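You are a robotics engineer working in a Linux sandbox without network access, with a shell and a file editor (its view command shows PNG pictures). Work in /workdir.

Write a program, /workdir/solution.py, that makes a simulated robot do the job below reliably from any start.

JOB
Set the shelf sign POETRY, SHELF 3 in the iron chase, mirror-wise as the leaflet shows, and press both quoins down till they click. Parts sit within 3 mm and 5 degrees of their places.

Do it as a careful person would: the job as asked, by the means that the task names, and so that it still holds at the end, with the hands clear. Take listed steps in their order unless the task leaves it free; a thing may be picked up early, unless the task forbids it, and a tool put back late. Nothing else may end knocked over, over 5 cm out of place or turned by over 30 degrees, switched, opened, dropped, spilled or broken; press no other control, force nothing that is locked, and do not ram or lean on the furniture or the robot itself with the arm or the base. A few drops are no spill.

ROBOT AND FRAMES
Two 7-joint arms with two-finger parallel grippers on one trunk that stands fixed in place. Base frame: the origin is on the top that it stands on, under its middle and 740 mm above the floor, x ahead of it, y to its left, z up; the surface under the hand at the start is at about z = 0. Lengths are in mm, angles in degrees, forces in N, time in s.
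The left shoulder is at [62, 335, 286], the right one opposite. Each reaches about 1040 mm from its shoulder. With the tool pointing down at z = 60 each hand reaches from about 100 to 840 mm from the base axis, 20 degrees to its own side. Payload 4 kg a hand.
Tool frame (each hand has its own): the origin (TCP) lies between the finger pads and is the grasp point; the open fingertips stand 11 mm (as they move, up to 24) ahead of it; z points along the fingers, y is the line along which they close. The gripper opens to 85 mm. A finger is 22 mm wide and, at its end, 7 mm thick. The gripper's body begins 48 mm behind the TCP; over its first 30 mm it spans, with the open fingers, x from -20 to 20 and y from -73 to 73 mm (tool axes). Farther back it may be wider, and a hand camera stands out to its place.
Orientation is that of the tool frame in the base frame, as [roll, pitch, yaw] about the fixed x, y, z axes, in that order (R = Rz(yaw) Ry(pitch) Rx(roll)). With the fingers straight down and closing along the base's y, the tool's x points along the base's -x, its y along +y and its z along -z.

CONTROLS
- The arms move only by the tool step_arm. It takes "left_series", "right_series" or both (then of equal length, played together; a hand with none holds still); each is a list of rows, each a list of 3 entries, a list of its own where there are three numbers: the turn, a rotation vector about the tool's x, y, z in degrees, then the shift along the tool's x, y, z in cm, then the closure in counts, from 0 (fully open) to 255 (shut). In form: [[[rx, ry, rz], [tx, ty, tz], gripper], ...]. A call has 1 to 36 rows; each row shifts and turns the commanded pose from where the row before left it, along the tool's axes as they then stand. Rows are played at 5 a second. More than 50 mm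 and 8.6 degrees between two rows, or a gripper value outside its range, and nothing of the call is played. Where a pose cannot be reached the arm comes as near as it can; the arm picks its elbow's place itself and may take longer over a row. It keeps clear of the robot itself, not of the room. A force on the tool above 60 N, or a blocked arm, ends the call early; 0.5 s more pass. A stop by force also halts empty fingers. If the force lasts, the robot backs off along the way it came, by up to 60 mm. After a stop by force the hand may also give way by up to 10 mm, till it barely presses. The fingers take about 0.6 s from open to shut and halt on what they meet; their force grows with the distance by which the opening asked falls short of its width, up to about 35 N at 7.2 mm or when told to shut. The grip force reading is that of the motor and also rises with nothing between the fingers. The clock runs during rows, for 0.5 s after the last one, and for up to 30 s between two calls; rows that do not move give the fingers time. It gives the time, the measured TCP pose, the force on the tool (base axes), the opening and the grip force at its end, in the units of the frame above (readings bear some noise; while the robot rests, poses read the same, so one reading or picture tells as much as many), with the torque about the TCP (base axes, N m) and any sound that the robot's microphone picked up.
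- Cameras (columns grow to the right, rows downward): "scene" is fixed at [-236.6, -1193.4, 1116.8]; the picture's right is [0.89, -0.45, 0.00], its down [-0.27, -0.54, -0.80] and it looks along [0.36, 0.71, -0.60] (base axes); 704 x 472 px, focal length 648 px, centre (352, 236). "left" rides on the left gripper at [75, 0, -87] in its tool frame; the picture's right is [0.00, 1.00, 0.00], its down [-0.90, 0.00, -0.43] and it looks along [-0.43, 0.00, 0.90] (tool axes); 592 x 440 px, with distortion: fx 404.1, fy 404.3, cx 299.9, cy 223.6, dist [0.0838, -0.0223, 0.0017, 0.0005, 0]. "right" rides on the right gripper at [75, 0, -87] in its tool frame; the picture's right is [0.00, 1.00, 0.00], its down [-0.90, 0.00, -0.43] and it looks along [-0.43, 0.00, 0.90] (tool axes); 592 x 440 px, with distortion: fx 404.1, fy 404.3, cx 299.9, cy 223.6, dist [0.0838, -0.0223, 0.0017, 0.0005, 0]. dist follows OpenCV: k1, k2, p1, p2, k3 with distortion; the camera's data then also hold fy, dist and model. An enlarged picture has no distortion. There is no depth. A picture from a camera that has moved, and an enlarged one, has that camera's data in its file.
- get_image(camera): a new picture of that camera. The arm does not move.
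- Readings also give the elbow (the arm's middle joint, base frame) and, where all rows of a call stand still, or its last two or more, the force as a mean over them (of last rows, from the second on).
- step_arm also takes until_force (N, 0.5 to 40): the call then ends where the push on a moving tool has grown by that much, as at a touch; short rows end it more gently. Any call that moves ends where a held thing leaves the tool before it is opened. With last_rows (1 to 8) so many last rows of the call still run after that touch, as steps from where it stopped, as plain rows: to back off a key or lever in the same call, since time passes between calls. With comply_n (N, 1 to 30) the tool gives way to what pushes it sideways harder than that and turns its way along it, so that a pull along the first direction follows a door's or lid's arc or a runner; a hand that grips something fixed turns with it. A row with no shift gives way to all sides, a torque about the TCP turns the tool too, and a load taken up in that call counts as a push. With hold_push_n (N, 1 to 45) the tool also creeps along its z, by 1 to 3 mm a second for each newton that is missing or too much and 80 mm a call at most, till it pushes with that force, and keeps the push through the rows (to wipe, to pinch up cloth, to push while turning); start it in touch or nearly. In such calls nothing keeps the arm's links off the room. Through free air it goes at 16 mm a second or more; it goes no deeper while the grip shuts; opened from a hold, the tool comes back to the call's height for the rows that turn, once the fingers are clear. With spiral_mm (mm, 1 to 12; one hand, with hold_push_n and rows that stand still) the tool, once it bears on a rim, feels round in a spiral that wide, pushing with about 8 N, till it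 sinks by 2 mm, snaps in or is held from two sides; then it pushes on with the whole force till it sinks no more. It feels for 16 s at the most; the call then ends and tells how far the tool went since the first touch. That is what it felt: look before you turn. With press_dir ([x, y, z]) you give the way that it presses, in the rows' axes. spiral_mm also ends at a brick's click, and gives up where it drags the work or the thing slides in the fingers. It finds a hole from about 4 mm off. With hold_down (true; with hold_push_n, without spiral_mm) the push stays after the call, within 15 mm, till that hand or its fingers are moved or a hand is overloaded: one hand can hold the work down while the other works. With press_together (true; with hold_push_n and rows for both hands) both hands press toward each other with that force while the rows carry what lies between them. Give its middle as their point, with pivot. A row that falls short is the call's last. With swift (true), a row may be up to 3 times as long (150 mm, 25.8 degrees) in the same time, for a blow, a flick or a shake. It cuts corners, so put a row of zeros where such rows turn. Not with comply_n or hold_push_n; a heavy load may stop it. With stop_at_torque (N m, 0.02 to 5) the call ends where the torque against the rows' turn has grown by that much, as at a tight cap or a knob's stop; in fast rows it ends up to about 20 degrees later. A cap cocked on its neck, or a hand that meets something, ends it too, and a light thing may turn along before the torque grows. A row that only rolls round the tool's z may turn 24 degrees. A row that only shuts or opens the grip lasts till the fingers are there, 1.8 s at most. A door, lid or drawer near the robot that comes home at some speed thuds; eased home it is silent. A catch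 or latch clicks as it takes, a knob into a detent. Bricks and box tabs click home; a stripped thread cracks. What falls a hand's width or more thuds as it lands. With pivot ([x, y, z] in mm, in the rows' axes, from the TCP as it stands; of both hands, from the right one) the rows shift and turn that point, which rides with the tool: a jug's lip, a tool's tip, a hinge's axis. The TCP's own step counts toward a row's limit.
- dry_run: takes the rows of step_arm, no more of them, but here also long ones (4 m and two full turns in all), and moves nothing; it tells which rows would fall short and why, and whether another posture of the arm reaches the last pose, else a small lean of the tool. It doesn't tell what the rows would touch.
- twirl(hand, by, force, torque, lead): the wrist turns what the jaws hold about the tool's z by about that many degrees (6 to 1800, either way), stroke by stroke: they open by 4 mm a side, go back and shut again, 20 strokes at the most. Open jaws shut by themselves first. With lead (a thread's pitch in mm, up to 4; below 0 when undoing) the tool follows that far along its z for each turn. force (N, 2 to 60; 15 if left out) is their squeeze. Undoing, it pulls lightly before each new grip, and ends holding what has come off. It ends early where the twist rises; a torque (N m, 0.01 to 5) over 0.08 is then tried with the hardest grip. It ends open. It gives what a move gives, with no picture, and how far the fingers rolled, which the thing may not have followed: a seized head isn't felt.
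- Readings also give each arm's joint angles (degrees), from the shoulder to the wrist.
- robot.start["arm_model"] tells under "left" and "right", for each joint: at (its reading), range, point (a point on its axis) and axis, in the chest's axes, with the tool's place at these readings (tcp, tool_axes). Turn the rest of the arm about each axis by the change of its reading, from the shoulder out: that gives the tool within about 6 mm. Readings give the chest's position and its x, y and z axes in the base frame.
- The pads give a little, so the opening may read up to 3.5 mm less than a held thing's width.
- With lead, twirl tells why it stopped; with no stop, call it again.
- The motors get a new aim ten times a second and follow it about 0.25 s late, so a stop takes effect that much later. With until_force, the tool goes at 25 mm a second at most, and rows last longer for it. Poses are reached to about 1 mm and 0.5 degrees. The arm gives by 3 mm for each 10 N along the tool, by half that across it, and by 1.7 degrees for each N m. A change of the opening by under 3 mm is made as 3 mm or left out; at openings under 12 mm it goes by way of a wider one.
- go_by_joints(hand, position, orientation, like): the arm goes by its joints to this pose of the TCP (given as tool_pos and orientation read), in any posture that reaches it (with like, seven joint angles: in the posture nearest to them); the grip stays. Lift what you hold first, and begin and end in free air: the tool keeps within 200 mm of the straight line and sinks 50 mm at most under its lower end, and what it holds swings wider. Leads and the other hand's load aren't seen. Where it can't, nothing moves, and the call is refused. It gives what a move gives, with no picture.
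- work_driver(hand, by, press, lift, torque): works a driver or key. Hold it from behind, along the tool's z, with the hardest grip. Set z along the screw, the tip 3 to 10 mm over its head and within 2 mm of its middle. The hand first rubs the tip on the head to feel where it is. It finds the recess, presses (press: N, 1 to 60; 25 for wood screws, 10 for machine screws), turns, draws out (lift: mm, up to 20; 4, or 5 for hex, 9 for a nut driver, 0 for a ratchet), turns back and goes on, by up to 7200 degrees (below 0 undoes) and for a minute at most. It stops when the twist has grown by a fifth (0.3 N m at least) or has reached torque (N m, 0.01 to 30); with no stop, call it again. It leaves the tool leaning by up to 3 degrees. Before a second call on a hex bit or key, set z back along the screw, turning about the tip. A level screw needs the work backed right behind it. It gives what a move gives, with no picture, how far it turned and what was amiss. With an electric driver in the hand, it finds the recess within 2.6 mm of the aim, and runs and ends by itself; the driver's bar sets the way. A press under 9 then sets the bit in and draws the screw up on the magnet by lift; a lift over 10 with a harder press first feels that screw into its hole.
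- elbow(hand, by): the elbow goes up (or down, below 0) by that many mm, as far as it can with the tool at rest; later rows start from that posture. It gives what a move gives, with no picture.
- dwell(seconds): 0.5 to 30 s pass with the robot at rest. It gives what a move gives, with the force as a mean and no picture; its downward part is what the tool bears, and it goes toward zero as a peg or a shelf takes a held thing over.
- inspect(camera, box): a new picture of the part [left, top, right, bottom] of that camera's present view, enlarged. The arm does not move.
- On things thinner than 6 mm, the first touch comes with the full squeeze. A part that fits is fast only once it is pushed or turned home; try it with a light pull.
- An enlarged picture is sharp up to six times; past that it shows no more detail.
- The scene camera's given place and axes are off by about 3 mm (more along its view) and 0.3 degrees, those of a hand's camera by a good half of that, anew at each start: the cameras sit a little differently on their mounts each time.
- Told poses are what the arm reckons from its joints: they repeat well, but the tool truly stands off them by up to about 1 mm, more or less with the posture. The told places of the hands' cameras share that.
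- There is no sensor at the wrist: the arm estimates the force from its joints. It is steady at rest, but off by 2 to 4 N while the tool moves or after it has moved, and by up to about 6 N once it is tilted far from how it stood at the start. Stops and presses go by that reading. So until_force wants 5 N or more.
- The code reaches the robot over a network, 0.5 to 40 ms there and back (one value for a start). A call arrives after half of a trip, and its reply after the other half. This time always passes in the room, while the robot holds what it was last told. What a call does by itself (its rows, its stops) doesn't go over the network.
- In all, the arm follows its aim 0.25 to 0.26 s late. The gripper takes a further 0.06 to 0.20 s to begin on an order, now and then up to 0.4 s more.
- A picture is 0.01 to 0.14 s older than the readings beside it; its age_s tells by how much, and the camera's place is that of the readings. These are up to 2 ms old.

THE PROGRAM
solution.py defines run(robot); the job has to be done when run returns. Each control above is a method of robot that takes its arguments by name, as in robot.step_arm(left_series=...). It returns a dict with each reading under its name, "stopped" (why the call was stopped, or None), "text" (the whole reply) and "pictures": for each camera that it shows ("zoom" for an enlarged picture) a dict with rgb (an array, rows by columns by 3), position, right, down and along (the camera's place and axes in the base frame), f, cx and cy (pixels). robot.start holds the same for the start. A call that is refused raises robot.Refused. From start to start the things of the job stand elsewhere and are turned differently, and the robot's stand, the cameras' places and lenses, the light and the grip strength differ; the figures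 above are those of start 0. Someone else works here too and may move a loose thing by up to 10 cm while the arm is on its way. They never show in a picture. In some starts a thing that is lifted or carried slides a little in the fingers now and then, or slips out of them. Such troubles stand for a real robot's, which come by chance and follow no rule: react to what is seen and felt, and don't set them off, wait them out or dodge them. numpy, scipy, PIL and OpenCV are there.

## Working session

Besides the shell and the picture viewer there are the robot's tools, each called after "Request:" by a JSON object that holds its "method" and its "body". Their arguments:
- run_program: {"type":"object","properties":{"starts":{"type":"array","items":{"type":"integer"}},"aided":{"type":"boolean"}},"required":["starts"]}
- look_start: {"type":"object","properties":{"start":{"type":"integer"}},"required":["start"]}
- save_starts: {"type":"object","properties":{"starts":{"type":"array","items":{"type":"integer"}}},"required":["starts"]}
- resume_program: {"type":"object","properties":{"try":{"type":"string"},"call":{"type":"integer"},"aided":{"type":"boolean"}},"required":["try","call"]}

Start 0 reads:
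time_s: 0.0
left_tool_pos: [512.7, 361.7, 255.7]
left_orientation: [180.0, 0.1, -179.9]
left_contact_force: [0.0, 0.0, 0.0]
left_torque: [0.0, 0.0, 0.0]
left_opening: 85.3
left_grasp_force: 0.0
left_joint angles: [23.0, 25.1, 40.5, 89.4, -16.8, 71.8, -160.0]
left_elbow: [229.8, 265.0, 664.9]
right_tool_pos: [373.7, -44.4, 338.8]
right_orientation: [180.0, 0.0, -180.0]
right_contact_force: [0.0, 0.0, 0.0]
right_torque: [0.0, 0.0, 0.0]
right_opening: 85.3
right_grasp_force: 0.1
right_joint angles: [38.2, 15.8, -5.3, 82.1, 1.4, 82.2, 136.5]
right_elbow: [152.9, -264.0, 691.2]
chest position: [-0.1, -0.0, 285.9]
chest axes: [[1.0, 0.0004, 0.0], [-0.0004, 1.0, 0.0], [0.0, 0.0, 1.0]]
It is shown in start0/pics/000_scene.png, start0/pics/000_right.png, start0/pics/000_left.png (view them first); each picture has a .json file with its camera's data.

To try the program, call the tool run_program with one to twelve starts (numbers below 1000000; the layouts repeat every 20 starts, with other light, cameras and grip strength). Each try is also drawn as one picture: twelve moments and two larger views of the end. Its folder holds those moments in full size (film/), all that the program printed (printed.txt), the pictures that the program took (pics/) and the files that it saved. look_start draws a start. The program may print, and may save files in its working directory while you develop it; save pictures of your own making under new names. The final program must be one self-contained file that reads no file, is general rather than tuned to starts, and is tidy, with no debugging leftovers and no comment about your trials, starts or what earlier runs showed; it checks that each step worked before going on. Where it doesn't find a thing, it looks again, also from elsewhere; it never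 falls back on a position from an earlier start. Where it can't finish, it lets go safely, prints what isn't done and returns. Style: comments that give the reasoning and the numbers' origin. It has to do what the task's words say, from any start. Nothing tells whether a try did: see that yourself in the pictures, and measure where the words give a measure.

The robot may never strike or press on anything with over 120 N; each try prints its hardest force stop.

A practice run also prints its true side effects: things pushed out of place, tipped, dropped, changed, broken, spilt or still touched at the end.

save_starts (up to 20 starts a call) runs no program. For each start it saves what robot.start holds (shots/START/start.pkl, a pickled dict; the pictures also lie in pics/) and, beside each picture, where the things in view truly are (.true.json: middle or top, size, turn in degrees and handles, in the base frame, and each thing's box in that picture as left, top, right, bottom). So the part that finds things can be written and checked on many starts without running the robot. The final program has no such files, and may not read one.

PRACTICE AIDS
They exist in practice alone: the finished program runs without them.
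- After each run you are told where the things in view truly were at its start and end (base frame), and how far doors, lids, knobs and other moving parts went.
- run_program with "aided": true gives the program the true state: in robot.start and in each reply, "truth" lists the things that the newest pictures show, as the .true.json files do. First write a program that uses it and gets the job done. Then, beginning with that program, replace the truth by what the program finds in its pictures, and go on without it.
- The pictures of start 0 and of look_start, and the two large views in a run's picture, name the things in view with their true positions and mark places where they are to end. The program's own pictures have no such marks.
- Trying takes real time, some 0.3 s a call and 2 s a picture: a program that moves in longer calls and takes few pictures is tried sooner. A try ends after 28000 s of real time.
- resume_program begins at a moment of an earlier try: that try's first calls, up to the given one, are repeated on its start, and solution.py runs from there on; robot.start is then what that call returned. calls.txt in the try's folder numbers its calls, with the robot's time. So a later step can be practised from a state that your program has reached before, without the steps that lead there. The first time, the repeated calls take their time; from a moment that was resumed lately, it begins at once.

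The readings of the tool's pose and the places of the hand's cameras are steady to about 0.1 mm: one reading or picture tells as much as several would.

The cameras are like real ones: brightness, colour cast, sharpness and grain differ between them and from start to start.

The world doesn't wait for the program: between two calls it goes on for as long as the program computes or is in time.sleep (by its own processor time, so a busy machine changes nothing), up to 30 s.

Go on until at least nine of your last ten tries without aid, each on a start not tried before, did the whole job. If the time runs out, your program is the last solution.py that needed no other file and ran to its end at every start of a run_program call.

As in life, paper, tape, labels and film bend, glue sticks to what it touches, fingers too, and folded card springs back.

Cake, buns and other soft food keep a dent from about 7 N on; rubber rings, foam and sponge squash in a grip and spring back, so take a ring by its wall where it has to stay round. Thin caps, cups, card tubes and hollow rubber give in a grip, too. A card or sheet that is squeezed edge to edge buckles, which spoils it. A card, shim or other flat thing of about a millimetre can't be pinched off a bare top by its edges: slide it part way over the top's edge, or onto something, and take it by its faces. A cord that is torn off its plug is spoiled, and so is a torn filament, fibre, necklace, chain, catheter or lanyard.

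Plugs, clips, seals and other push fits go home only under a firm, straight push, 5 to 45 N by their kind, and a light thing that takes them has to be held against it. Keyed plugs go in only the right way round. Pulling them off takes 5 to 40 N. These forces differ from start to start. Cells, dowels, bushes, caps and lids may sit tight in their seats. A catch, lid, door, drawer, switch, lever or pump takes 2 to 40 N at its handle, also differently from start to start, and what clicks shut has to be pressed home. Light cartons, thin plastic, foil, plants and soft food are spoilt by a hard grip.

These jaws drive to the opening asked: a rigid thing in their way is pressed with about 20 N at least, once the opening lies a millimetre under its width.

```bash
cd /workdir; ls -laR . | head -50; for f in start0/pics/*.json; do echo $f; cat $f; echo; done; nproc; python3 -c "import cv2, scipy, numpy; print(cv2.__version__, scipy.__version__, numpy.__version__)"; pip list 2>/dev/null
```

```text
.:
total 16
drwxr-xr-x  4 agent agent 4096 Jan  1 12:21 .
drwxr-xr-x 22 root  root  4096 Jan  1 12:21 ..
drwxr-xr-x  2 agent agent 4096 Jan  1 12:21 pics
drwxr-xr-x  3 agent agent 4096 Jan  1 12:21 start0

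./pics:
total 8
drwxr-xr-x 2 agent agent 4096 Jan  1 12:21 .
drwxr-xr-x 4 agent agent 4096 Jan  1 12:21 ..

./start0:
total 12
drwxr-xr-x 3 agent agent 4096 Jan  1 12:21 .
drwxr-xr-x 4 agent agent 4096 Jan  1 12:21 ..
drwxr-xr-x 2 agent agent 4096 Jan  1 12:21 pics

./start0/pics:
total 1136
drwxr-xr-x 2 agent agent   4096 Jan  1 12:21 .
drwxr-xr-x 3 agent agent   4096 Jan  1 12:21 ..
-rw-r--r-- 1 agent agent    270 Jan  1  1970 000_left.json
-rw-r--r-- 1 agent agent 286700 Jan  1  1970 000_left.png
-rw-r--r-- 1 agent agent    272 Jan  1  1970 000_right.json
-rw-r--r-- 1 agent agent 337868 Jan  1  1970 000_right.png
-rw-r--r-- 1 agent agent    197 Jan  1  1970 000_scene.json
-rw-r--r-- 1 agent agent 514108 Jan  1  1970 000_scene.png
start0/pics/000_left.json
{"position": [436.3, 361.0, 343.1], "right": [-0.0005, 1.0, -0.0017], "down": [0.9019, 0.0012, 0.432], "along": [0.432, -0.0012, -0.9019], "f": 404.1, "cx": 299.9, "cy": 223.6, "fy": 404.3, "dist": [0.0838, -0.0223, 0.0017, 0.0005, 0], "model": "radial", "age_s": 0.035}
start0/pics/000_right.json
{"position": [298.8, -44.2, 425.4], "right": [0.0006, 1.0, -0.0011], "down": [0.9026, -0.0001, 0.4306], "along": [0.4306, -0.0013, -0.9026], "f": 404.1, "cx": 299.9, "cy": 223.6, "fy": 404.3, "dist": [0.0838, -0.0223, 0.0017, 0.0005, 0], "model": "radial", "age_s": 0.027}
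start0/pics/000_scene.json
{"position": [-236.6, -1193.4, 1116.8], "right": [0.892, -0.4521, 0.0], "down": [-0.2724, -0.5376, -0.798], "along": [0.3607, 0.7118, -0.6027], "f": 648.4, "cx": 352.0, "cy": 236.0, "age_s": 0.076}
2
4.12.0 1.16.1 2.3.5
```

View /workdir/start0/pics/000_scene.png

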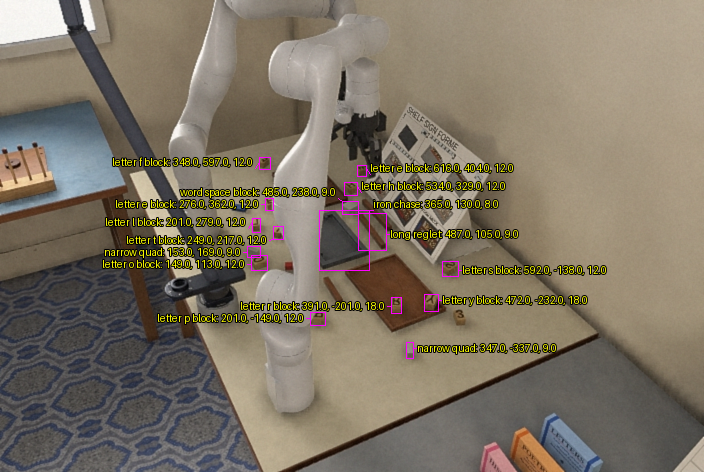

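View /workdir/start0/pics/000_right.png

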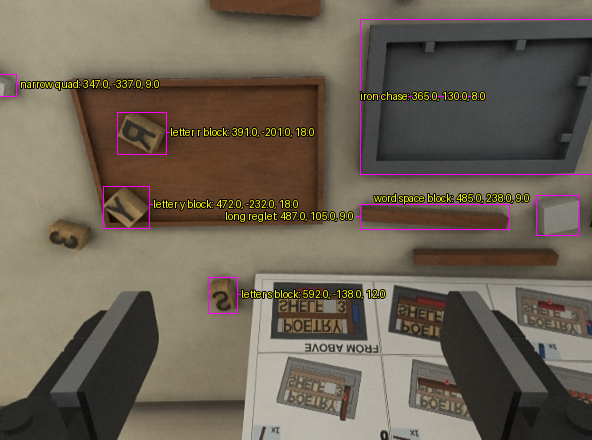

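View /workdir/start0/pics/000_left.png

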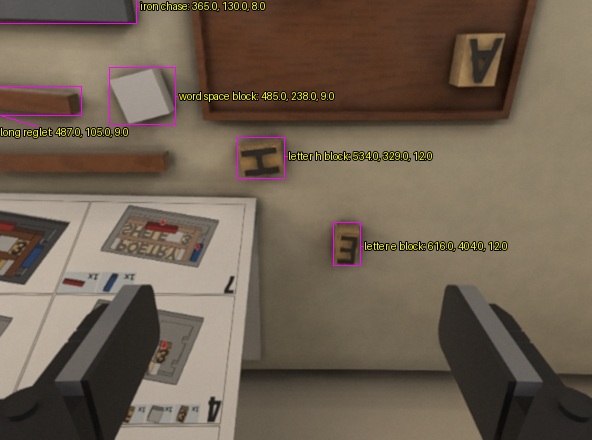

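Request:
{"method": "save_starts", "body": {"starts": [0,1,2,3,4,5,6,7,8,9,10,11,12,13,14,15,16,17,18,19]}}

```text
shots/0: start.pkl, pics/000_scene.true.json, pics/000_right.true.json, pics/000_left.true.json
shots/1: start.pkl, pics/000_scene.true.json, pics/000_right.true.json, pics/000_left.true.json
shots/2: start.pkl, pics/000_scene.true.json, pics/000_right.true.json, pics/000_left.true.json
shots/3: start.pkl, pics/000_scene.true.json, pics/000_right.true.json, pics/000_left.true.json
shots/4: start.pkl, pics/000_scene.true.json, pics/000_right.true.json, pics/000_left.true.json
shots/5: start.pkl, pics/000_scene.true.json, pics/000_right.true.json, pics/000_left.true.json
shots/6: start.pkl, pics/000_scene.true.json, pics/000_right.true.json, pics/000_left.true.json
shots/7: start.pkl, pics/000_scene.true.json, pics/000_right.true.json, pics/000_left.true.json
shots/8: start.pkl, pics/000_scene.true.json, pics/000_right.true.json, pics/000_left.true.json
shots/9: start.pkl, pics/000_scene.true.json, pics/000_right.true.json, pics/000_left.true.json
shots/10: start.pkl, pics/000_scene.true.json, pics/000_right.true.json, pics/000_left.true.json
shots/11: start.pkl, pics/000_scene.true.json, pics/000_right.true.json, pics/000_left.true.json
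shots/12: start.pkl, pics/000_scene.true.json, pics/000_right.true.json, pics/000_left.true.json
shots/13: start.pkl, pics/000_scene.true.json, pics/000_right.true.json, pics/000_left.true.json
shots/14: start.pkl, pics/000_scene.true.json, pics/000_right.true.json, pics/000_left.true.json
shots/15: start.pkl, pics/000_scene.true.json, pics/000_right.true.json, pics/000_left.true.json
shots/16: start.pkl, pics/000_scene.true.json, pics/000_right.true.json, pics/000_left.true.json
shots/17: start.pkl, pics/000_scene.true.json, pics/000_right.true.json, pics/000_left.true.json
shots/18: start.pkl, pics/000_scene.true.json, pics/000_right.true.json, pics/000_left.true.json
shots/19: start.pkl, pics/000_scene.true.json, pics/000_right.true.json, pics/000_left.true.json
```

Request:
{"method": "look_start", "body": {"start": 1}}

```text
time_s: 0.0
left_tool_pos: [446.0, 111.7, 321.4]
left_orientation: [-179.9, 0.1, -180.0]
left_contact_force: [0.0, 0.0, 0.0]
left_torque: [0.0, 0.0, 0.0]
left_opening: 85.0
left_grasp_force: 0.0
left_joint angles: [2.1, 23.5, -41.6, 80.4, 15.4, 81.8, 136.6]
left_elbow: [224.2, 330.9, 673.1]
right_tool_pos: [469.2, -274.1, 310.9]
right_orientation: [180.0, 0.0, 180.0]
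right_contact_force: [0.0, 0.0, 0.0]
right_torque: [0.0, 0.0, 0.0]
right_opening: 85.0
right_grasp_force: 0.2
right_joint angles: [-38.9, 35.3, -80.7, 87.0, 34.8, 87.1, 138.2]
right_elbow: [239.1, -488.0, 633.0]
chest position: [-0.1, 0.1, 286.0]
chest axes: [[1.0, 0.0004, 0.0], [-0.0004, 1.0, 0.0], [0.0, 0.0, 1.0]]
pictures: runs/002_start1/pics/000_scene.png, runs/002_start1/pics/000_right.png, runs/002_start1/pics/000_left.png
```

```bash
cd /workdir; for f in shots/0/pics/*.true.json; do echo $f; cat $f; echo; done; python3 -c "
import pickle
d=pickle.load(open('shots/0/start.pkl','rb'))
for k,v in d.items():
    if k=='pictures':
        for c,p in v.items(): print(c,{a:(b if a!='rgb' else b.shape) for a,b in p.items()})
    else: print(k,v)
"
```

```text
shots/0/pics/000_left.true.json
{"time_s": 0.0, "things": [{"name": "iron chase", "centre": [365.0, 130.0, 8.0], "size": [217.0, 139.0, 15.0], "yaw": -90.0, "tilt": 0, "foot_top_z": [0.0, 15.0], "box": [-8, -7, 136, 23]}, {"name": "narrow quad", "centre": [153.0, 169.0, 9.0], "size": [12.0, 34.0, 17.0], "yaw": 36.0, "tilt": 0, "foot_top_z": [0.0, 17.0]}, {"name": "letter p block", "centre": [201.0, -149.0, 12.0], "size": [22.0, 34.0, 23.0], "yaw": -122.0, "tilt": 0, "foot_top_z": [0.0, 23.0]}, {"name": "letter o block", "centre": [149.0, 113.0, 12.0], "size": [25.0, 34.0, 23.0], "yaw": 93.0, "tilt": 0, "foot_top_z": [0.0, 23.0]}, {"name": "letter e block", "centre": [616.0, 404.0, 12.0], "size": [20.0, 34.0, 23.0], "yaw": 86.0, "tilt": 0, "foot_top_z": [0.0, 23.0], "box": [333, 222, 360, 265]}, {"name": "letter t block", "centre": [249.0, 217.0, 12.0], "size": [22.0, 34.0, 23.0], "yaw": -47.0, "tilt": 0, "foot_top_z": [0.0, 23.0]}, {"name": "letter r block", "centre": [391.0, -201.0, 18.0], "size": [23.0, 34.0, 23.0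], "yaw": 149.0, "tilt": 0, "foot_top_z": [6.0, 29.0]}, {"name": "letter y block", "centre": [472.0, -232.0, 18.0], "size": [24.0, 34.0, 23.0], "yaw": 132.0, "tilt": 0, "foot_top_z": [6.0, 29.0]}, {"name": "narrow quad", "centre": [347.0, -337.0, 9.0], "size": [12.0, 34.0, 17.0], "yaw": 157.0, "tilt": 0, "foot_top_z": [0.0, 17.0]}, {"name": "long reglet", "centre": [487.0, 105.0, 9.0], "size": [159.0, 14.0, 17.0], "yaw": -94.0, "tilt": 0, "foot_top_z": [0.0, 17.0], "box": [-6, 86, 81, 115]}, {"name": "letter s block", "centre": [592.0, -138.0, 12.0], "size": [22.0, 34.0, 23.0], "yaw": -76.0, "tilt": 0, "foot_top_z": [0.0, 23.0]}, {"name": "letter h block", "centre": [534.0, 329.0, 12.0], "size": [26.0, 34.0, 23.0], "yaw": -173.0, "tilt": 0, "foot_top_z": [0.0, 23.0], "box": [237, 137, 284, 178]}, {"name": "letter e block", "centre": [276.0, 362.0, 12.0], "size": [20.0, 34.0, 23.0], "yaw": 168.0, "tilt": 0, "foot_top_z": [0.0, 23.0]}, {"name": "letter l block", "centre": [201.0, 279.0, 12.0], "size": [18.0, 34.0, 23.0], "yaw": -17.0, "tilt": 0, "foot_top_z": [0.0, 23.0]}, {"name": "letter f block", "centre": [348.0, 597.0, 12.0], "size": [19.0, 34.0, 23.0], "yaw": -57.0, "tilt": 0, "foot_top_z": [0.0, 23.0]}, {"name": "word space block", "centre": [485.0, 238.0, 9.0], "size": [33.0, 34.0, 17.0], "yaw": -165.0, "tilt": 0, "foot_top_z": [0.0, 17.0], "box": [109, 67, 175, 124]}]}
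shots/0/pics/000_right.true.json
{"time_s": 0.0, "things": [{"name": "iron chase", "centre": [365.0, 130.0, 8.0], "size": [217.0, 139.0, 15.0], "yaw": -90.0, "tilt": 0, "foot_top_z": [0.0, 15.0], "box": [360, 19, 608, 174]}, {"name": "narrow quad", "centre": [153.0, 169.0, 9.0], "size": [12.0, 34.0, 17.0], "yaw": 36.0, "tilt": 0, "foot_top_z": [0.0, 17.0]}, {"name": "letter p block", "centre": [201.0, -149.0, 12.0], "size": [22.0, 34.0, 23.0], "yaw": -122.0, "tilt": 0, "foot_top_z": [0.0, 23.0]}, {"name": "letter o block", "centre": [149.0, 113.0, 12.0], "size": [25.0, 34.0, 23.0], "yaw": 93.0, "tilt": 0, "foot_top_z": [0.0, 23.0]}, {"name": "letter e block", "centre": [616.0, 404.0, 12.0], "size": [20.0, 34.0, 23.0], "yaw": 86.0, "tilt": 0, "foot_top_z": [0.0, 23.0]}, {"name": "letter t block", "centre": [249.0, 217.0, 12.0], "size": [22.0, 34.0, 23.0], "yaw": -47.0, "tilt": 0, "foot_top_z": [0.0, 23.0]}, {"name": "letter r block", "centre": [391.0, -201.0, 18.0], "size": [23.0, 34.0, 23.0], "yaw": 149.0, "tilt": 0, "foot_top_z": [6.0, 29.0], "box": [117, 112, 166, 154]}, {"name": "letter y block", "centre": [472.0, -232.0, 18.0], "size": [24.0, 34.0, 23.0], "yaw": 132.0, "tilt": 0, "foot_top_z": [6.0, 29.0], "box": [103, 186, 149, 228]}, {"name": "narrow quad", "centre": [347.0, -337.0, 9.0], "size": [12.0, 34.0, 17.0], "yaw": 157.0, "tilt": 0, "foot_top_z": [0.0, 17.0], "box": [-6, 74, 16, 96]}, {"name": "long reglet", "centre": [487.0, 105.0, 9.0], "size": [159.0, 14.0, 17.0], "yaw": -94.0, "tilt": 0, "foot_top_z": [0.0, 17.0], "box": [360, 204, 509, 229]}, {"name": "letter s block", "centre": [592.0, -138.0, 12.0], "size": [22.0, 34.0, 23.0], "yaw": -76.0, "tilt": 0, "foot_top_z": [0.0, 23.0], "box": [208, 277, 237, 313]}, {"name": "letter h block", "centre": [534.0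, 329.0, 12.0], "size": [26.0, 34.0, 23.0], "yaw": -173.0, "tilt": 0, "foot_top_z": [0.0, 23.0]}, {"name": "letter e block", "centre": [276.0, 362.0, 12.0], "size": [20.0, 34.0, 23.0], "yaw": 168.0, "tilt": 0, "foot_top_z": [0.0, 23.0]}, {"name": "letter l block", "centre": [201.0, 279.0, 12.0], "size": [18.0, 34.0, 23.0], "yaw": -17.0, "tilt": 0, "foot_top_z": [0.0, 23.0]}, {"name": "letter f block", "centre": [348.0, 597.0, 12.0], "size": [19.0, 34.0, 23.0], "yaw": -57.0, "tilt": 0, "foot_top_z": [0.0, 23.0]}, {"name": "word space block", "centre": [485.0, 238.0, 9.0], "size": [33.0, 34.0, 17.0], "yaw": -165.0, "tilt": 0, "foot_top_z": [0.0, 17.0], "box": [536, 195, 579, 235]}]}
shots/0/pics/000_scene.true.json
{"time_s": 0.0, "things": [{"name": "iron chase", "centre": [365.0, 130.0, 8.0], "size": [217.0, 139.0, 15.0], "yaw": -90.0, "tilt": 0, "foot_top_z": [0.0, 15.0], "box": [319, 210, 369, 270]}, {"name": "narrow quad", "centre": [153.0, 169.0, 9.0], "size": [12.0, 34.0, 17.0], "yaw": 36.0, "tilt": 0, "foot_top_z": [0.0, 17.0], "box": [247, 246, 260, 257]}, {"name": "letter p block", "centre": [201.0, -149.0, 12.0], "size": [22.0, 34.0, 23.0], "yaw": -122.0, "tilt": 0, "foot_top_z": [0.0, 23.0], "box": [310, 312, 325, 325]}, {"name": "letter o block", "centre": [149.0, 113.0, 12.0], "size": [25.0, 34.0, 23.0], "yaw": 93.0, "tilt": 0, "foot_top_z": [0.0, 23.0], "box": [251, 255, 267, 270]}, {"name": "letter e block", "centre": [616.0, 404.0, 12.0], "size": [20.0, 34.0, 23.0], "yaw": 86.0, "tilt": 0, "foot_top_z": [0.0, 23.0], "box": [357, 165, 366, 176]}, {"name": "letter t block", "centre": [249.0, 217.0, 12.0], "size": [22.0, 34.0, 23.0], "yaw": -47.0, "tilt": 0, "foot_top_z": [0.0, 23.0], "box": [273, 226, 283, 239]}, {"name": "letter r block", "centre": [391.0,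 -201.0, 18.0], "size": [23.0, 34.0, 23.0], "yaw": 149.0, "tilt": 0, "foot_top_z": [6.0, 29.0], "box": [391, 297, 401, 313]}, {"name": "letter y block", "centre": [472.0, -232.0, 18.0], "size": [24.0, 34.0, 23.0], "yaw": 132.0, "tilt": 0, "foot_top_z": [6.0, 29.0], "box": [424, 294, 438, 311]}, {"name": "narrow quad", "centre": [347.0, -337.0, 9.0], "size": [12.0, 34.0, 17.0], "yaw": 157.0, "tilt": 0, "foot_top_z": [0.0, 17.0], "box": [406, 342, 413, 358]}, {"name": "long reglet", "centre": [487.0, 105.0, 9.0], "size": [159.0, 14.0, 17.0], "yaw": -94.0, "tilt": 0, "foot_top_z": [0.0, 17.0], "box": [358, 213, 386, 250]}, {"name": "letter s block", "centre": [592.0, -138.0, 12.0], "size": [22.0, 34.0, 23.0], "yaw": -76.0, "tilt": 0, "foot_top_z": [0.0, 23.0], "box": [442, 261, 458, 276]}, {"name": "letter h block", "centre": [534.0, 329.0, 12.0], "size": [26.0, 34.0, 23.0], "yaw": -173.0, "tilt": 0, "foot_top_z": [0.0, 23.0], "box": [344, 182, 357, 195]}, {"name": "letter e block", "centre": [276.0, 362.0, 12.0], "size": [20.0, 34.0, 23.0], "yaw": 168.0, "tilt": 0, "foot_top_z": [0.0, 23.0], "box": [265, 198, 273, 210]}, {"name": "letter l block", "centre": [201.0, 279.0, 12.0], "size": [18.0, 34.0, 23.0], "yaw": -17.0, "tilt": 0, "foot_top_z": [0.0, 23.0], "box": [252, 218, 260, 232]}, {"name": "letter f block", "centre": [348.0, 597.0, 12.0], "size": [19.0, 34.0, 23.0], "yaw": -57.0, "tilt": 0, "foot_top_z": [0.0, 23.0], "box": [259, 157, 270, 169]}, {"name": "word space block", "centre": [485.0, 238.0, 9.0], "size": [33.0, 34.0, 17.0], "yaw": -165.0, "tilt": 0, "foot_top_z": [0.0, 17.0], "box": [342, 201, 358, 214]}]}
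stopped None
text time_s: 0.0
left_tool_pos: [512.7, 361.7, 255.7]
left_orientation: [180.0, 0.1, -179.9]
left_contact_force: [0.0, 0.0, 0.0]
left_torque: [0.0, 0.0, 0.0]
left_opening: 85.3
left_grasp_force: 0.0
left_joint angles: [23.0, 25.1, 40.5, 89.4, -16.8, 71.8, -160.0]
left_elbow: [229.8, 265.0, 664.9]
right_tool_pos: [373.7, -44.4, 338.8]
right_orientation: [180.0, 0.0, -180.0]
right_contact_force: [0.0, 0.0, 0.0]
right_torque: [0.0, 0.0, 0.0]
right_opening: 85.3
right_grasp_force: 0.1
right_joint angles: [38.2, 15.8, -5.3, 82.1, 1.4, 82.2, 136.5]
right_elbow: [152.9, -264.0, 691.2]
chest position: [-0.1, -0.0, 285.9]
chest axes: [[1.0, 0.0004, 0.0], [-0.0004, 1.0, 0.0], [0.0, 0.0, 1.0]]
time_s 0.0
left_tool_pos [512.7, 361.7, 255.7]
left_orientation [180.0, 0.1, -179.9]
left_contact_force [0.0, 0.0, 0.0]
left_torque [0.0, 0.0, 0.0]
left_opening 85.3
left_grasp_force 0.0
left_joint angles [23.0, 25.1, 40.5, 89.4, -16.8, 71.8, -160.0]
left_elbow [229.8, 265.0, 664.9]
right_tool_pos [373.7, -44.4, 338.8]
right_orientation [180.0, 0.0, -180.0]
right_contact_force [0.0, 0.0, 0.0]
right_torque [0.0, 0.0, 0.0]
right_opening 85.3
right_grasp_force 0.1
right_joint angles [38.2, 15.8, -5.3, 82.1, 1.4, 82.2, 136.5]
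right_elbow [152.9, -264.0, 691.2]
chest position [-0.1, -0.0, 285.9]
chest axes [[1.0, 0.0004, 0.0], [-0.0004, 1.0, 0.0], [0.0, 0.0, 1.0]]
scene {'position': array([ -236.6, -1193.4,  1116.8]), 'right': array([ 0.892 , -0.4521,  0.    ]), 'down': array([-0.2724, -0.5376, -0.798 ]), 'along': array([ 0.3607,  0.7118, -0.6027]), 'f': 648.4, 'cx': 352.0, 'cy': 236.0, 'age_s': 0.076, 'rgb': (472, 704, 3)}
right {'position': array([298.8, -44.2, 425.4]), 'right': array([ 6.0e-04,  1.0e+00, -1.1e-03]), 'down': array([ 9.026e-01, -1.000e-04,  4.306e-01]), 'along': array([ 0.4306, -0.0013, -0.9026]), 'f': 404.1, 'cx': 299.9, 'cy': 223.6, 'fy': 404.3, 'dist': array([ 0.0838, -0.0223,  0.0017,  0.0005,  0.    ]), 'model': 'radial', 'age_s': 0.027, 'rgb': (440, 592, 3)}
left {'position': array([436.3, 361. , 343.1]), 'right': array([-5.0e-04,  1.0e+00, -1.7e-03]), 'down': array([0.9019, 0.0012, 0.432 ]), 'along': array([ 0.432 , -0.0012, -0.9019]), 'f': 404.1, 'cx': 299.9, 'cy': 223.6, 'fy': 404.3, 'dist': array([ 0.0838, -0.0223,  0.0017,  0.0005,  0.    ]), 'model': 'radial', 'age_s': 0.035, 'rgb': (440, 592, 3)}
arm_model {'left': {'at': [23.01, 25.06, 40.46, 89.36, -16.83, 71.76, -159.98], 'range': [[-175.0, 175.0], [-126.0, 126.0], [-175.0, 175.0], [2.0, 145.0], [-175.0, 175.0], [-117.0, 117.0], [-175.0, 175.0]], 'point': [[60.0, 330.0, -128.3], [62.1, 334.9, 0.0], [146.6, 306.0, 190.6], [230.2, 265.2, 379.4], [417.8, 327.3, 312.6], [512.3, 361.6, 279.6], [512.6, 361.5, 112.1]], 'axis': [[0.0, 0.0, -1.0], [0.3908, 0.9205, 0.0], [0.3899, -0.1656, 0.9058], [-0.2437, 0.9301, 0.2749], [0.8923, 0.3261, -0.3121], [-0.3433, 0.9392, -0.0002], [0.001, 0.0001, -1.0]], 'slides': [False, False, False, False, False, False, False], 'tcp': [512.7, 361.5, -29.9], 'tool_axes': [[-1.0, -0.001,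 -0.001], [-0.001, 1.0, 0.0001], [0.001, 0.0001, -1.0]]}, 'right': {'at': [38.18, 15.75, -5.32, 82.14, 1.41, 82.19, 136.49], 'range': [[-175.0, 175.0], [-126.0, 126.0], [-175.0, 175.0], [2.0, 145.0], [-175.0, 175.0], [-117.0, 117.0], [-175.0, 175.0]], 'point': [[60.0, -330.0, -128.3], [63.3, -334.2, 0.0], [112.2, -303.9, 202.5], [152.7, -264.0, 405.2], [298.1, -117.2, 376.9], [374.1, -44.8, 362.5], [373.9, -44.6, 195.1]], 'axis': [[0.0, 0.0, 1.0], [-0.6182, 0.786, 0.0], [-0.2134, -0.1678, -0.9624], [-0.6856, 0.7275, 0.0252], [-0.7186, -0.682, 0.1361], [-0.6883, 0.7254, 0.0007], [0.0007, -0.0004, 1.0]], 'slides': [False, False, False, False, False, False, False], 'tcp': [373.8, -44.6, 53.0], 'tool_axes': [[-1.0, 0.0002, 0.0007], [0.0002, 1.0, 0.0004], [-0.0007, 0.0004, -1.0]]}}
```

View /workdir/runs/002_start1/pics/000_scene.png

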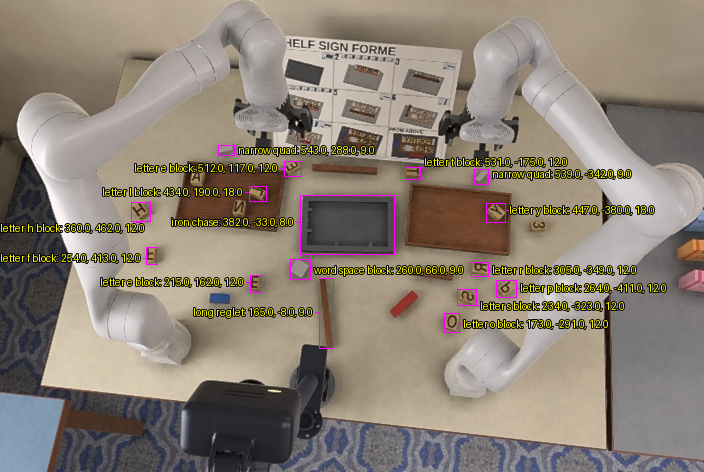

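View /workdir/runs/002_start1/pics/000_left.png

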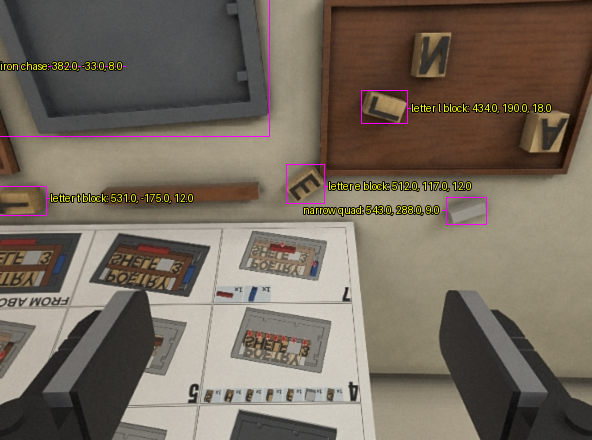

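View /workdir/runs/002_start1/pics/000_right.png

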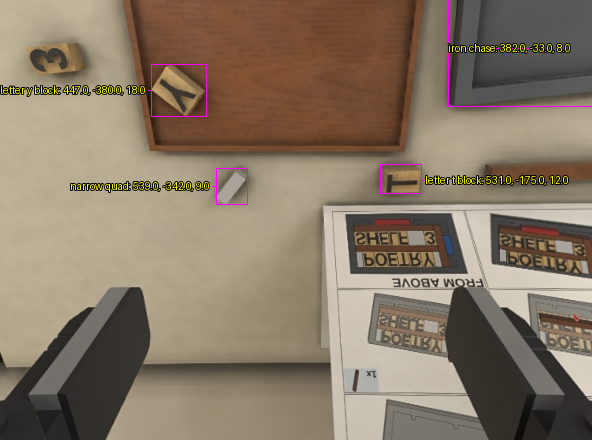

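```bash
cd /workdir; mkdir -p view; cat > mont.py <<'EOF'
import pickle, numpy as np, cv2, json
ims=[]
for s in range(20):
    d=pickle.load(open(f'shots/{s}/start.pkl','rb'))
    im=d['pictures']['scene']['rgb'][:,:,::-1].copy()
    p=d['pictures']['scene']
    print(s, im.shape, p['position'], p['f'], d['left_tool_pos'], d['right_tool_pos'], d['chest position'], d['pictures']['left']['f'], d['pictures']['left']['rgb'].shape, d['pictures']['right']['f'],d['arm_model']['left']['point'][0])
    im=cv2.resize(im,(704,472))
    cv2.putText(im,str(s),(10,30),0,1,(0,255,255),2)
    ims.append(im)
for k in range(0,20,6):
    g=ims[k:k+6]
    while len(g)<6: g.append(np.zeros_like(ims[0]))
    cv2.imwrite(f'view/scenes{k}.png',np.vstack([np.hstack(g[i:i+2]) for i in (0,2,4)]))
for s in range(20):
    t=json.load(open(f'shots/{s}/pics/000_scene.true.json'))['things']
    print(s,[(a['name'].replace('letter ','').replace(' block',''),int(a['centre'][0]),int(a['centre'][1]),int(a['centre'][2]),int(a['yaw'])) for a in t])
EOF
python3 mont.py
```

```text
0 (472, 704, 3) [ -236.6 -1193.4  1116.8] 648.4 [512.7, 361.7, 255.7] [373.7, -44.4, 338.8] [-0.1, -0.0, 285.9] 404.1 (440, 592, 3) 404.1 [60.0, 330.0, -128.3]
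1 (472, 704, 3) [-140.5 -105.9 1461. ] 648.4 [446.0, 111.7, 321.4] [469.2, -274.1, 310.9] [-0.1, 0.1, 286.0] 404.1 (440, 592, 3) 404.1 [60.0, 330.0, -128.3]
2 (472, 704, 3) [  13.6  -67.  1116.2] 619.9 [392.1, 241.1, 333.3] [443.3, -120.1, 325.8] [0.0, 0.0, 285.7] 404.1 (440, 592, 3) 404.1 [60.0, 330.0, -128.3]
3 (472, 704, 3) [ 142.6   61.4 1104.3] 648.4 [497.6, 311.5, 235.8] [445.5, -114.6, 239.6] [-0.0, 0.0, 285.7] 404.1 (440, 592, 3) 404.1 [60.0, 330.0, -128.3]
4 (472, 704, 3) [ 56.4 991.5 359.2] 648.4 [445.0, 113.7, 281.6] [484.3, -247.0, 292.5] [0.1, 0.0, 285.8] 404.1 (440, 592, 3) 404.1 [60.0, 330.0, -128.3]
5 (472, 704, 3) [-242.7 -483.1  934.8] 619.1 [374.8, 29.7, 277.8] [457.5, -293.3, 333.8] [0.1, 0.1, 285.8] 404.1 (440, 592, 3) 404.1 [60.0, 330.0, -128.3]
6 (472, 704, 3) [-503.8 -998.1 1358.9] 648.4 [421.9, 182.2, 318.1] [432.9, -155.6, 276.7] [-0.3, 0.0, 285.8] 404.1 (440, 592, 3) 404.1 [60.0, 330.0, -128.3]
7 (472, 704, 3) [-289.7  610.8  805.5] 499.8 [448.4, 438.6, 288.9] [375.5, -17.9, 326.0] [0.1, 0.0, 285.8] 404.1 (440, 592, 3) 404.1 [60.0, 330.0, -128.3]
8 (472, 704, 3) [ 117.9   13.2 1103.8] 567.8 [443.5, 121.7, 304.3] [502.0, -335.5, 253.7] [0.1, 0.0, 285.8] 404.1 (440, 592, 3) 404.1 [60.0, 330.0, -128.3]
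9 (472, 704, 3) [  58.3 -174.2 1164.4] 648.4 [418.5, 189.3, 287.6] [487.8, -239.1, 259.0] [-0.2, -0.0, 286.0] 404.1 (440, 592, 3) 404.1 [60.0, 330.0, -128.3]
10 (472, 704, 3) [  27.4 -957.2  525.7] 647.7 [435.1, 147.9, 305.1] [469.0, -274.0, 245.3] [0.1, -0.0, 285.8] 404.1 (440, 592, 3) 404.1 [60.0, 330.0, -128.3]
11 (472, 704, 3) [  50.4 -130.4 1122.2] 620.3 [420.2, 185.5, 306.1] [499.1, -215.8, 306.0] [0.0, 0.0, 285.8] 404.1 (440, 592, 3) 404.1 [60.0, 330.0, -128.3]
12 (472, 704, 3) [-109.7  -32.4 1089. ] 648.4 [502.8, 205.9, 236.4] [461.4, -287.5, 312.3] [0.1, -0.2, 285.7] 404.1 (440, 592, 3) 404.1 [60.0, 330.0, -128.3]
13 (472, 704, 3) [-79.4 445.1 830.4] 648.4 [407.4, 214.1, 341.7] [452.6, -81.2, 334.2] [-0.1, -0.1, 285.9] 404.1 (440, 592, 3) 404.1 [60.0, 330.0, -128.3]
14 (472, 704, 3) [  59.4  125.9 1176.3] 429.5 [514.1, 293.3, 271.7] [454.5, -69.2, 267.8] [0.0, -0.2, 285.6] 404.1 (440, 592, 3) 404.1 [60.0, 330.0, -128.3]
15 (472, 704, 3) [   6.8   24.3 1081.6] 472.8 [542.5, 26.3, 290.7] [527.4, -443.5, 279.5] [-0.1, -0.1, 285.8] 404.1 (440, 592, 3) 404.1 [60.0, 330.0, -128.3]
16 (472, 704, 3) [ -21.6 -270.1 1413.7] 648.4 [392.8, 375.9, 292.7] [376.7, -5.9, 236.0] [0.0, -0.2, 285.9] 404.1 (440, 592, 3) 404.1 [60.0, 330.0, -128.3]
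17 (472, 704, 3) [ -29.7 -154.5 1079.1] 648.4 [437.1, 142.9, 281.3] [460.8, -288.4, 319.9] [0.1, -0.1, 285.8] 404.1 (440, 592, 3) 404.1 [60.0, 330.0, -128.3]
18 (472, 704, 3) [  53.4  -24.1 1103.6] 510.7 [483.8, 247.5, 258.4] [439.0, -136.4, 341.5] [0.2, -0.2, 285.9] 404.1 (440, 592, 3) 404.1 [60.0, 330.0, -128.3]
19 (472, 704, 3) [ 42.  839.1 389.4] 648.4 [439.7, 136.0, 313.4] [482.3, -251.5, 289.4] [-0.1, 0.1, 285.8] 404.1 (440, 592, 3) 404.1 [60.0, 330.0, -128.3]
0 [('iron chase', 365, 130, 8, -90), ('narrow quad', 153, 169, 9, 36), ('p', 201, -149, 12, -122), ('o', 149, 113, 12, 93), ('e', 616, 404, 12, 86), ('t', 249, 217, 12, -47), ('r', 391, -201, 18, 149), ('y', 472, -232, 18, 132), ('narrow quad', 347, -337, 9, 157), ('long reglet', 487, 105, 9, -94), ('s', 592, -138, 12, -76), ('h', 534, 329, 12, -173), ('e', 276, 362, 12, 168), ('l', 201, 279, 12, -17), ('f', 348, 597, 12, -57), ('word space', 485, 238, 9, -165)]
1 [('iron chase', 382, -33, 8, -85), ('narrow quad', 543, 288, 9, -159), ('p', 264, -411, 12, 40), ('o', 173, -291, 12, 81), ('e', 215, 162, 12, 93), ('t', 531, -175, 12, -178), ('r', 305, -349, 12, -1), ('y', 447, -380, 18, -40), ('narrow quad', 539, -342, 9, 51), ('long reglet', 165, -8, 9, -167), ('s', 234, -323, 12, 163), ('h', 360, 462, 12, 134), ('e', 512, 117, 12, -143), ('l', 434, 190, 18, -16), ('f', 254, 413, 12, 100), ('word space', 260, 66, 9, 66)]
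2 [('iron chase', 375, 86, 8, -95), ('narrow quad', 640, 379, 9, -11), ('p', 258, -178, 12, 42), ('o', 462, -276, 18, 8), ('e', 522, 204, 12, 147), ('t', 313, -195, 12, 71), ('r', 245, -31, 12, 134), ('y', 249, 61, 12, 175), ('narrow quad', 192, -283, 9, 138), ('long reglet', 495, 86, 9, -89), ('s', 575, -262, 12, -154), ('h', 298, 536, 12, -167), ('e', 197, 336, 12, 163), ('l', 382, 424, 18, -54), ('f', 444, 377, 18, -111), ('word space', 144, 217, 9, 143)]
3 [('iron chase', 365, 30, 8, -90), ('narrow quad', 202, 152, 9, 30), ('p', 171, -219, 12, -82), ('o', 517, -426, 12, -168), ('e', 309, 331, 12, 55), ('t', 257, -321, 12, -112), ('r', 475, -311, 18, 136), ('y', 488, -154, 18, 167), ('narrow quad', 410, -171, 15, 96), ('long reglet', 472, 78, 9, -90), ('s', 472, -73, 12, 146), ('h', 544, 345, 12, 103), ('e', 459, 325, 18, -74), ('l', 406, 365, 18, -104), ('f', 332, 167, 12, 118), ('word space', 260, 262, 9, -155)]
4 [('iron chase', 366, -13, 8, -90), ('narrow quad', 228, 185, 9, -158), ('p', 555, -326, 12, -162), ('o', 526, -103, 12, -99), ('e', 529, 170, 12, 47), ('t', 258, -211, 12, 12), ('r', 563, -268, 12, 73), ('y', 301, -296, 12, 25), ('narrow quad', 152, -306, 9, -19), ('long reglet', 478, -12, 9, -91), ('s', 618, -342, 12, -75), ('h', 462, 434, 12, -117), ('e', 234, 84, 12, 101), ('l', 197, 259, 12, -174), ('f', 172, 202, 12, -140), ('word space', 182, -90, 9, 164)]
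5 [('iron chase', 340, -82, 8, -100), ('narrow quad', 156, -22, 9, 5), ('p', 468, -189, 12, 77), ('o', 523, -218, 12, -17), ('e', 98, -41, 12, 150), ('t', 390, -328, 18, -60), ('r', 234, -470, 12, 139), ('y', 623, -341, 12, 25), ('long reglet', 465, -55, 9, -82), ('s', 525, -329, 12, 84), ('h', 318, 380, 12, 37), ('e', 242, 92, 12, 38), ('l', 337, 272, 12, -172), ('f', 453, 164, 18, 105), ('word space', 296, 109, 9, 6), ('figure three', 70, -184, 12, 179)]
6 [('iron chase', 296, 18, 8, -88), ('narrow quad', 333, 156, 9, -115), ('p', 393, -337, 18, 44), ('o', 479, -427, 12, 79), ('e', 381, 354, 18, -9), ('t', 44, -113, 12, 43), ('y', 411, -422, 12, 105), ('narrow quad', 514, -324, 9, -45), ('long reglet', 424, 11, 9, 81), ('s', 222, -378, 12, -34), ('h', 455, 125, 12, 81), ('e', 263, 194, 12, 127), ('l', 181, 226, 12, -61), ('f', 165, 73, 12, 31), ('word space', 249, 457, 9, -38), ('figure three', 356, -160, 18, -20)]
7 [('iron chase', 326, 81, 8, -91), ('narrow quad', 356, 398, 15, -149), ('p', 364, -381, 12, -100), ('o', 572, -209, 12, 7), ('e', 199, 482, 12, -113), ('t', 54, 108, 12, 106), ('r', 179, -73, 12, 119), ('y', 515, -179, 12, 82), ('narrow quad', 403, -298, 15, -114), ('long reglet', 429, 106, 9, -86), ('s', 180, -152, 12, 40), ('h', 159, 342, 12, -160), ('e', 298, 540, 12, 125), ('l', 514, 397, 12, 111), ('f', 244, 425, 12, -2), ('word space', 206, 121, 9, -156)]
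8 [('iron chase', 379, -48, 8, -88), ('narrow quad', 406, 256, 15, -28), ('p', 271, -63, 12, -129), ('o', 537, -297, 12, -4), ('e', 527, 36, 12, -54), ('t', 355, -363, 18, -137), ('r', 569, -387, 12, -101), ('y', 175, -295, 12, 92), ('narrow quad', 634, -345, 9, 169), ('long reglet', 489, -88, 9, -86), ('s', 261, -471, 12, -161), ('h', 204, 136, 12, -132), ('e', 540, 320, 12, 174), ('l', 337, 384, 12, -130), ('f', 218, 193, 12, -163), ('word space', 256, 21, 9, -133)]
9 [('iron chase', 377, 7, 8, -85), ('narrow quad', 411, 472, 9, -41), ('p', 387, -318, 18, -65), ('o', 286, -412, 12, -119), ('e', 430, 181, 18, 9), ('t', 300, -245, 12, 75), ('r', 260, -137, 12, -141), ('y', 104, -61, 12, -110), ('narrow quad', 469, -288, 15, -121), ('long reglet', 491, -25, 9, -90), ('s', 203, -199, 12, 170), ('h', 537, 167, 12, 37), ('e', 251, 182, 12, 24), ('l', 442, 275, 18, 107), ('f', 102, 150, 12, 119), ('word space', 191, 28, 9, 85)]
10 [('iron chase', 326, -73, 8, 85), ('narrow quad', 409, 149, 15, -73), ('p', 125, -248, 12, 73), ('o', 442, -13, 12, 39), ('e', 245, 309, 12, -80), ('t', 499, -505, 12, 180), ('r', 241, -266, 12, 163), ('y', 398, -261, 18, -10), ('narrow quad', 458, -201, 9, 172), ('long reglet', 529, 211, 9, -85), ('s', 439, -507, 12, -105), ('h', 465, 195, 18, 80), ('e', 214, 100, 12, 28), ('l', 382, 293, 18, 95), ('f', 533, -229, 12, -7), ('word space', 285, 224, 9, 19)]
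11 [('iron chase', 373, -46, 8, -88), ('narrow quad', 311, 180, 9, -99), ('p', 627, -269, 12, -45), ('o', 229, -38, 12, -177), ('e', 324, 121, 12, 30), ('t', 153, 29, 12, -39), ('r', 394, -476, 12, -25), ('y', 513, -149, 12, -88), ('narrow quad', 204, -405, 9, -26), ('long reglet', 512, -37, 9, -91), ('s', 385, -390, 18, 50), ('h', 640, 258, 12, 48), ('e', 283, 392, 12, 161), ('l', 263, 39, 12, 114), ('f', 252, 118, 12, 129), ('word space', 215, 304, 9, -68)]
12 [('iron chase', 365, -20, 8, -90), ('narrow quad', 532, 132, 9, 164), ('p', 527, -190, 12, -41), ('o', 420, -246, 18, 167), ('e', 214, 184, 12, -170), ('t', 504, -440, 12, 144), ('r', 516, -124, 12, 100), ('y', 472, -364, 18, 57), ('narrow quad', 403, -198, 15, -13), ('long reglet', 162, 86, 9, -26), ('s', 392, -331, 18, 82), ('h', 270, 398, 12, -64), ('e', 307, 128, 12, 79), ('l', 442, 282, 18, -5), ('f', 478, 16, 12, 104), ('word space', 225, -39, 9, -3)]
13 [('iron chase', 368, 41, 8, -89), ('narrow quad', 641, 251, 9, -152), ('p', 385, -266, 18, 14), ('o', 251, -282, 12, -75), ('e', 507, 148, 12, -127), ('t', 199, -64, 12, 12), ('r', 450, -214, 18, -60), ('y', 311, -390, 12, 164), ('narrow quad', 576, -342, 9, 127), ('long reglet', 490, 27, 9, -88), ('s', 312, -238, 12, -132), ('h', 214, 18, 12, -80), ('e', 556, 341, 12, -178), ('l', 232, 224, 12, -34), ('f', 530, 208, 12, -118), ('word space', 296, 248, 9, -168)]
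14 [('iron chase', 330, 78, 8, -91), ('narrow quad', 492, 180, 9, -90), ('p', 503, -298, 12, 123), ('o', 138, -103, 12, -90), ('e', 83, 136, 12, 34), ('t', 84, 51, 12, 28), ('r', 240, -179, 12, 112), ('y', 413, -95, 18, 103), ('narrow quad', 201, -91, 9, 107), ('long reglet', 431, 112, 9, -89), ('s', 487, -110, 12, 76), ('h', 548, 395, 12, -136), ('e', 268, 237, 12, 10), ('l', 403, 395, 18, -42), ('f', 268, 319, 12, 167), ('word space', 193, 332, 9, 1)]
15 [('iron chase', 366, -74, 8, -86), ('narrow quad', 421, 177, 15, -92), ('p', 425, -512, 12, -34), ('o', 515, -190, 12, 96), ('e', 159, 144, 12, -67), ('t', 243, 2, 12, -24), ('r', 457, -326, 18, 105), ('y', 231, -240, 12, -8), ('narrow quad', 412, -359, 15, -161), ('long reglet', 480, -70, 9, -89), ('s', 531, -274, 12, -161), ('h', 486, 80, 12, -1), ('e', 151, -83, 12, 108), ('l', 569, 177, 12, -135), ('f', 238, -55, 12, -128), ('word space', 241, -139, 9, -18)]
16 [('iron chase', 365, 80, 8, -90), ('narrow quad', 315, 316, 9, 167), ('p', 529, 170, 12, -19), ('o', 476, -263, 18, 175), ('e', 254, 378, 12, 162), ('t', 246, 85, 12, 140), ('y', 578, -270, 12, -76), ('narrow quad', 304, -350, 9, -14), ('long reglet', 471, 108, 9, -93), ('s', 543, -181, 12, -20), ('h', 324, 555, 12, -9), ('e', 222, 436, 12, 0), ('l', 208, 183, 12, 153), ('f', 307, 246, 12, 64), ('word space', 159, 339, 9, 93), ('figure three', 226, 26, 12, 48)]
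17 [('iron chase', 315, -20, 8, -90), ('narrow quad', 263, 270, 9, -43), ('p', 306, -501, 12, 33), ('o', 245, -435, 12, -26), ('e', 181, 22, 12, -32), ('t', 209, -69, 12, 63), ('r', 244, -359, 12, 74), ('y', 396, -389, 18, 97), ('narrow quad', 217, -288, 9, -35), ('long reglet', 424, 8, 9, -83), ('s', 152, -181, 12, 107), ('h', 189, 352, 12, 148), ('e', 225, 186, 12, -49), ('l', 343, 117, 12, -76), ('f', 470, 119, 12, 32), ('word space', 161, 274, 9, -32)]
18 [('iron chase', 317, -30, 8, -93), ('narrow quad', 197, 409, 9, -149), ('p', 494, -332, 12, 40), ('o', 134, -129, 12, -136), ('e', 596, 240, 12, -168), ('t', 193, -249, 12, -96), ('r', 277, -220, 12, 30), ('y', 367, -484, 12, 86), ('narrow quad', 203, -75, 9, 68), ('long reglet', 431, -42, 9, 89), ('s', 51, -211, 12, 78), ('h', 177, 132, 12, 116), ('e', 344, 323, 18, 64), ('l', 183, 236, 12, -13), ('f', 146, 298, 12, 104), ('word space', 86, 63, 9, -72)]
19 [('iron chase', 359, 36, 8, -87), ('narrow quad', 230, 93, 9, 121), ('p', 327, -172, 12, 152), ('e', 528, 242, 12, 174), ('t', 434, -467, 12, -4), ('r', 583, -318, 12, -86), ('y', 266, -140, 12, 119), ('narrow quad', 417, -327, 15, 28), ('long reglet', 141, 168, 9, 118), ('s', 474, -22, 12, -73), ('h', 189, 303, 12, 77), ('e', 308, 336, 12, -127), ('l', 406, 368, 18, 171), ('f', 296, 251, 12, -102), ('word space', 479, 122, 9, -77), ('figure three', 207, -295, 12, 92)]
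```

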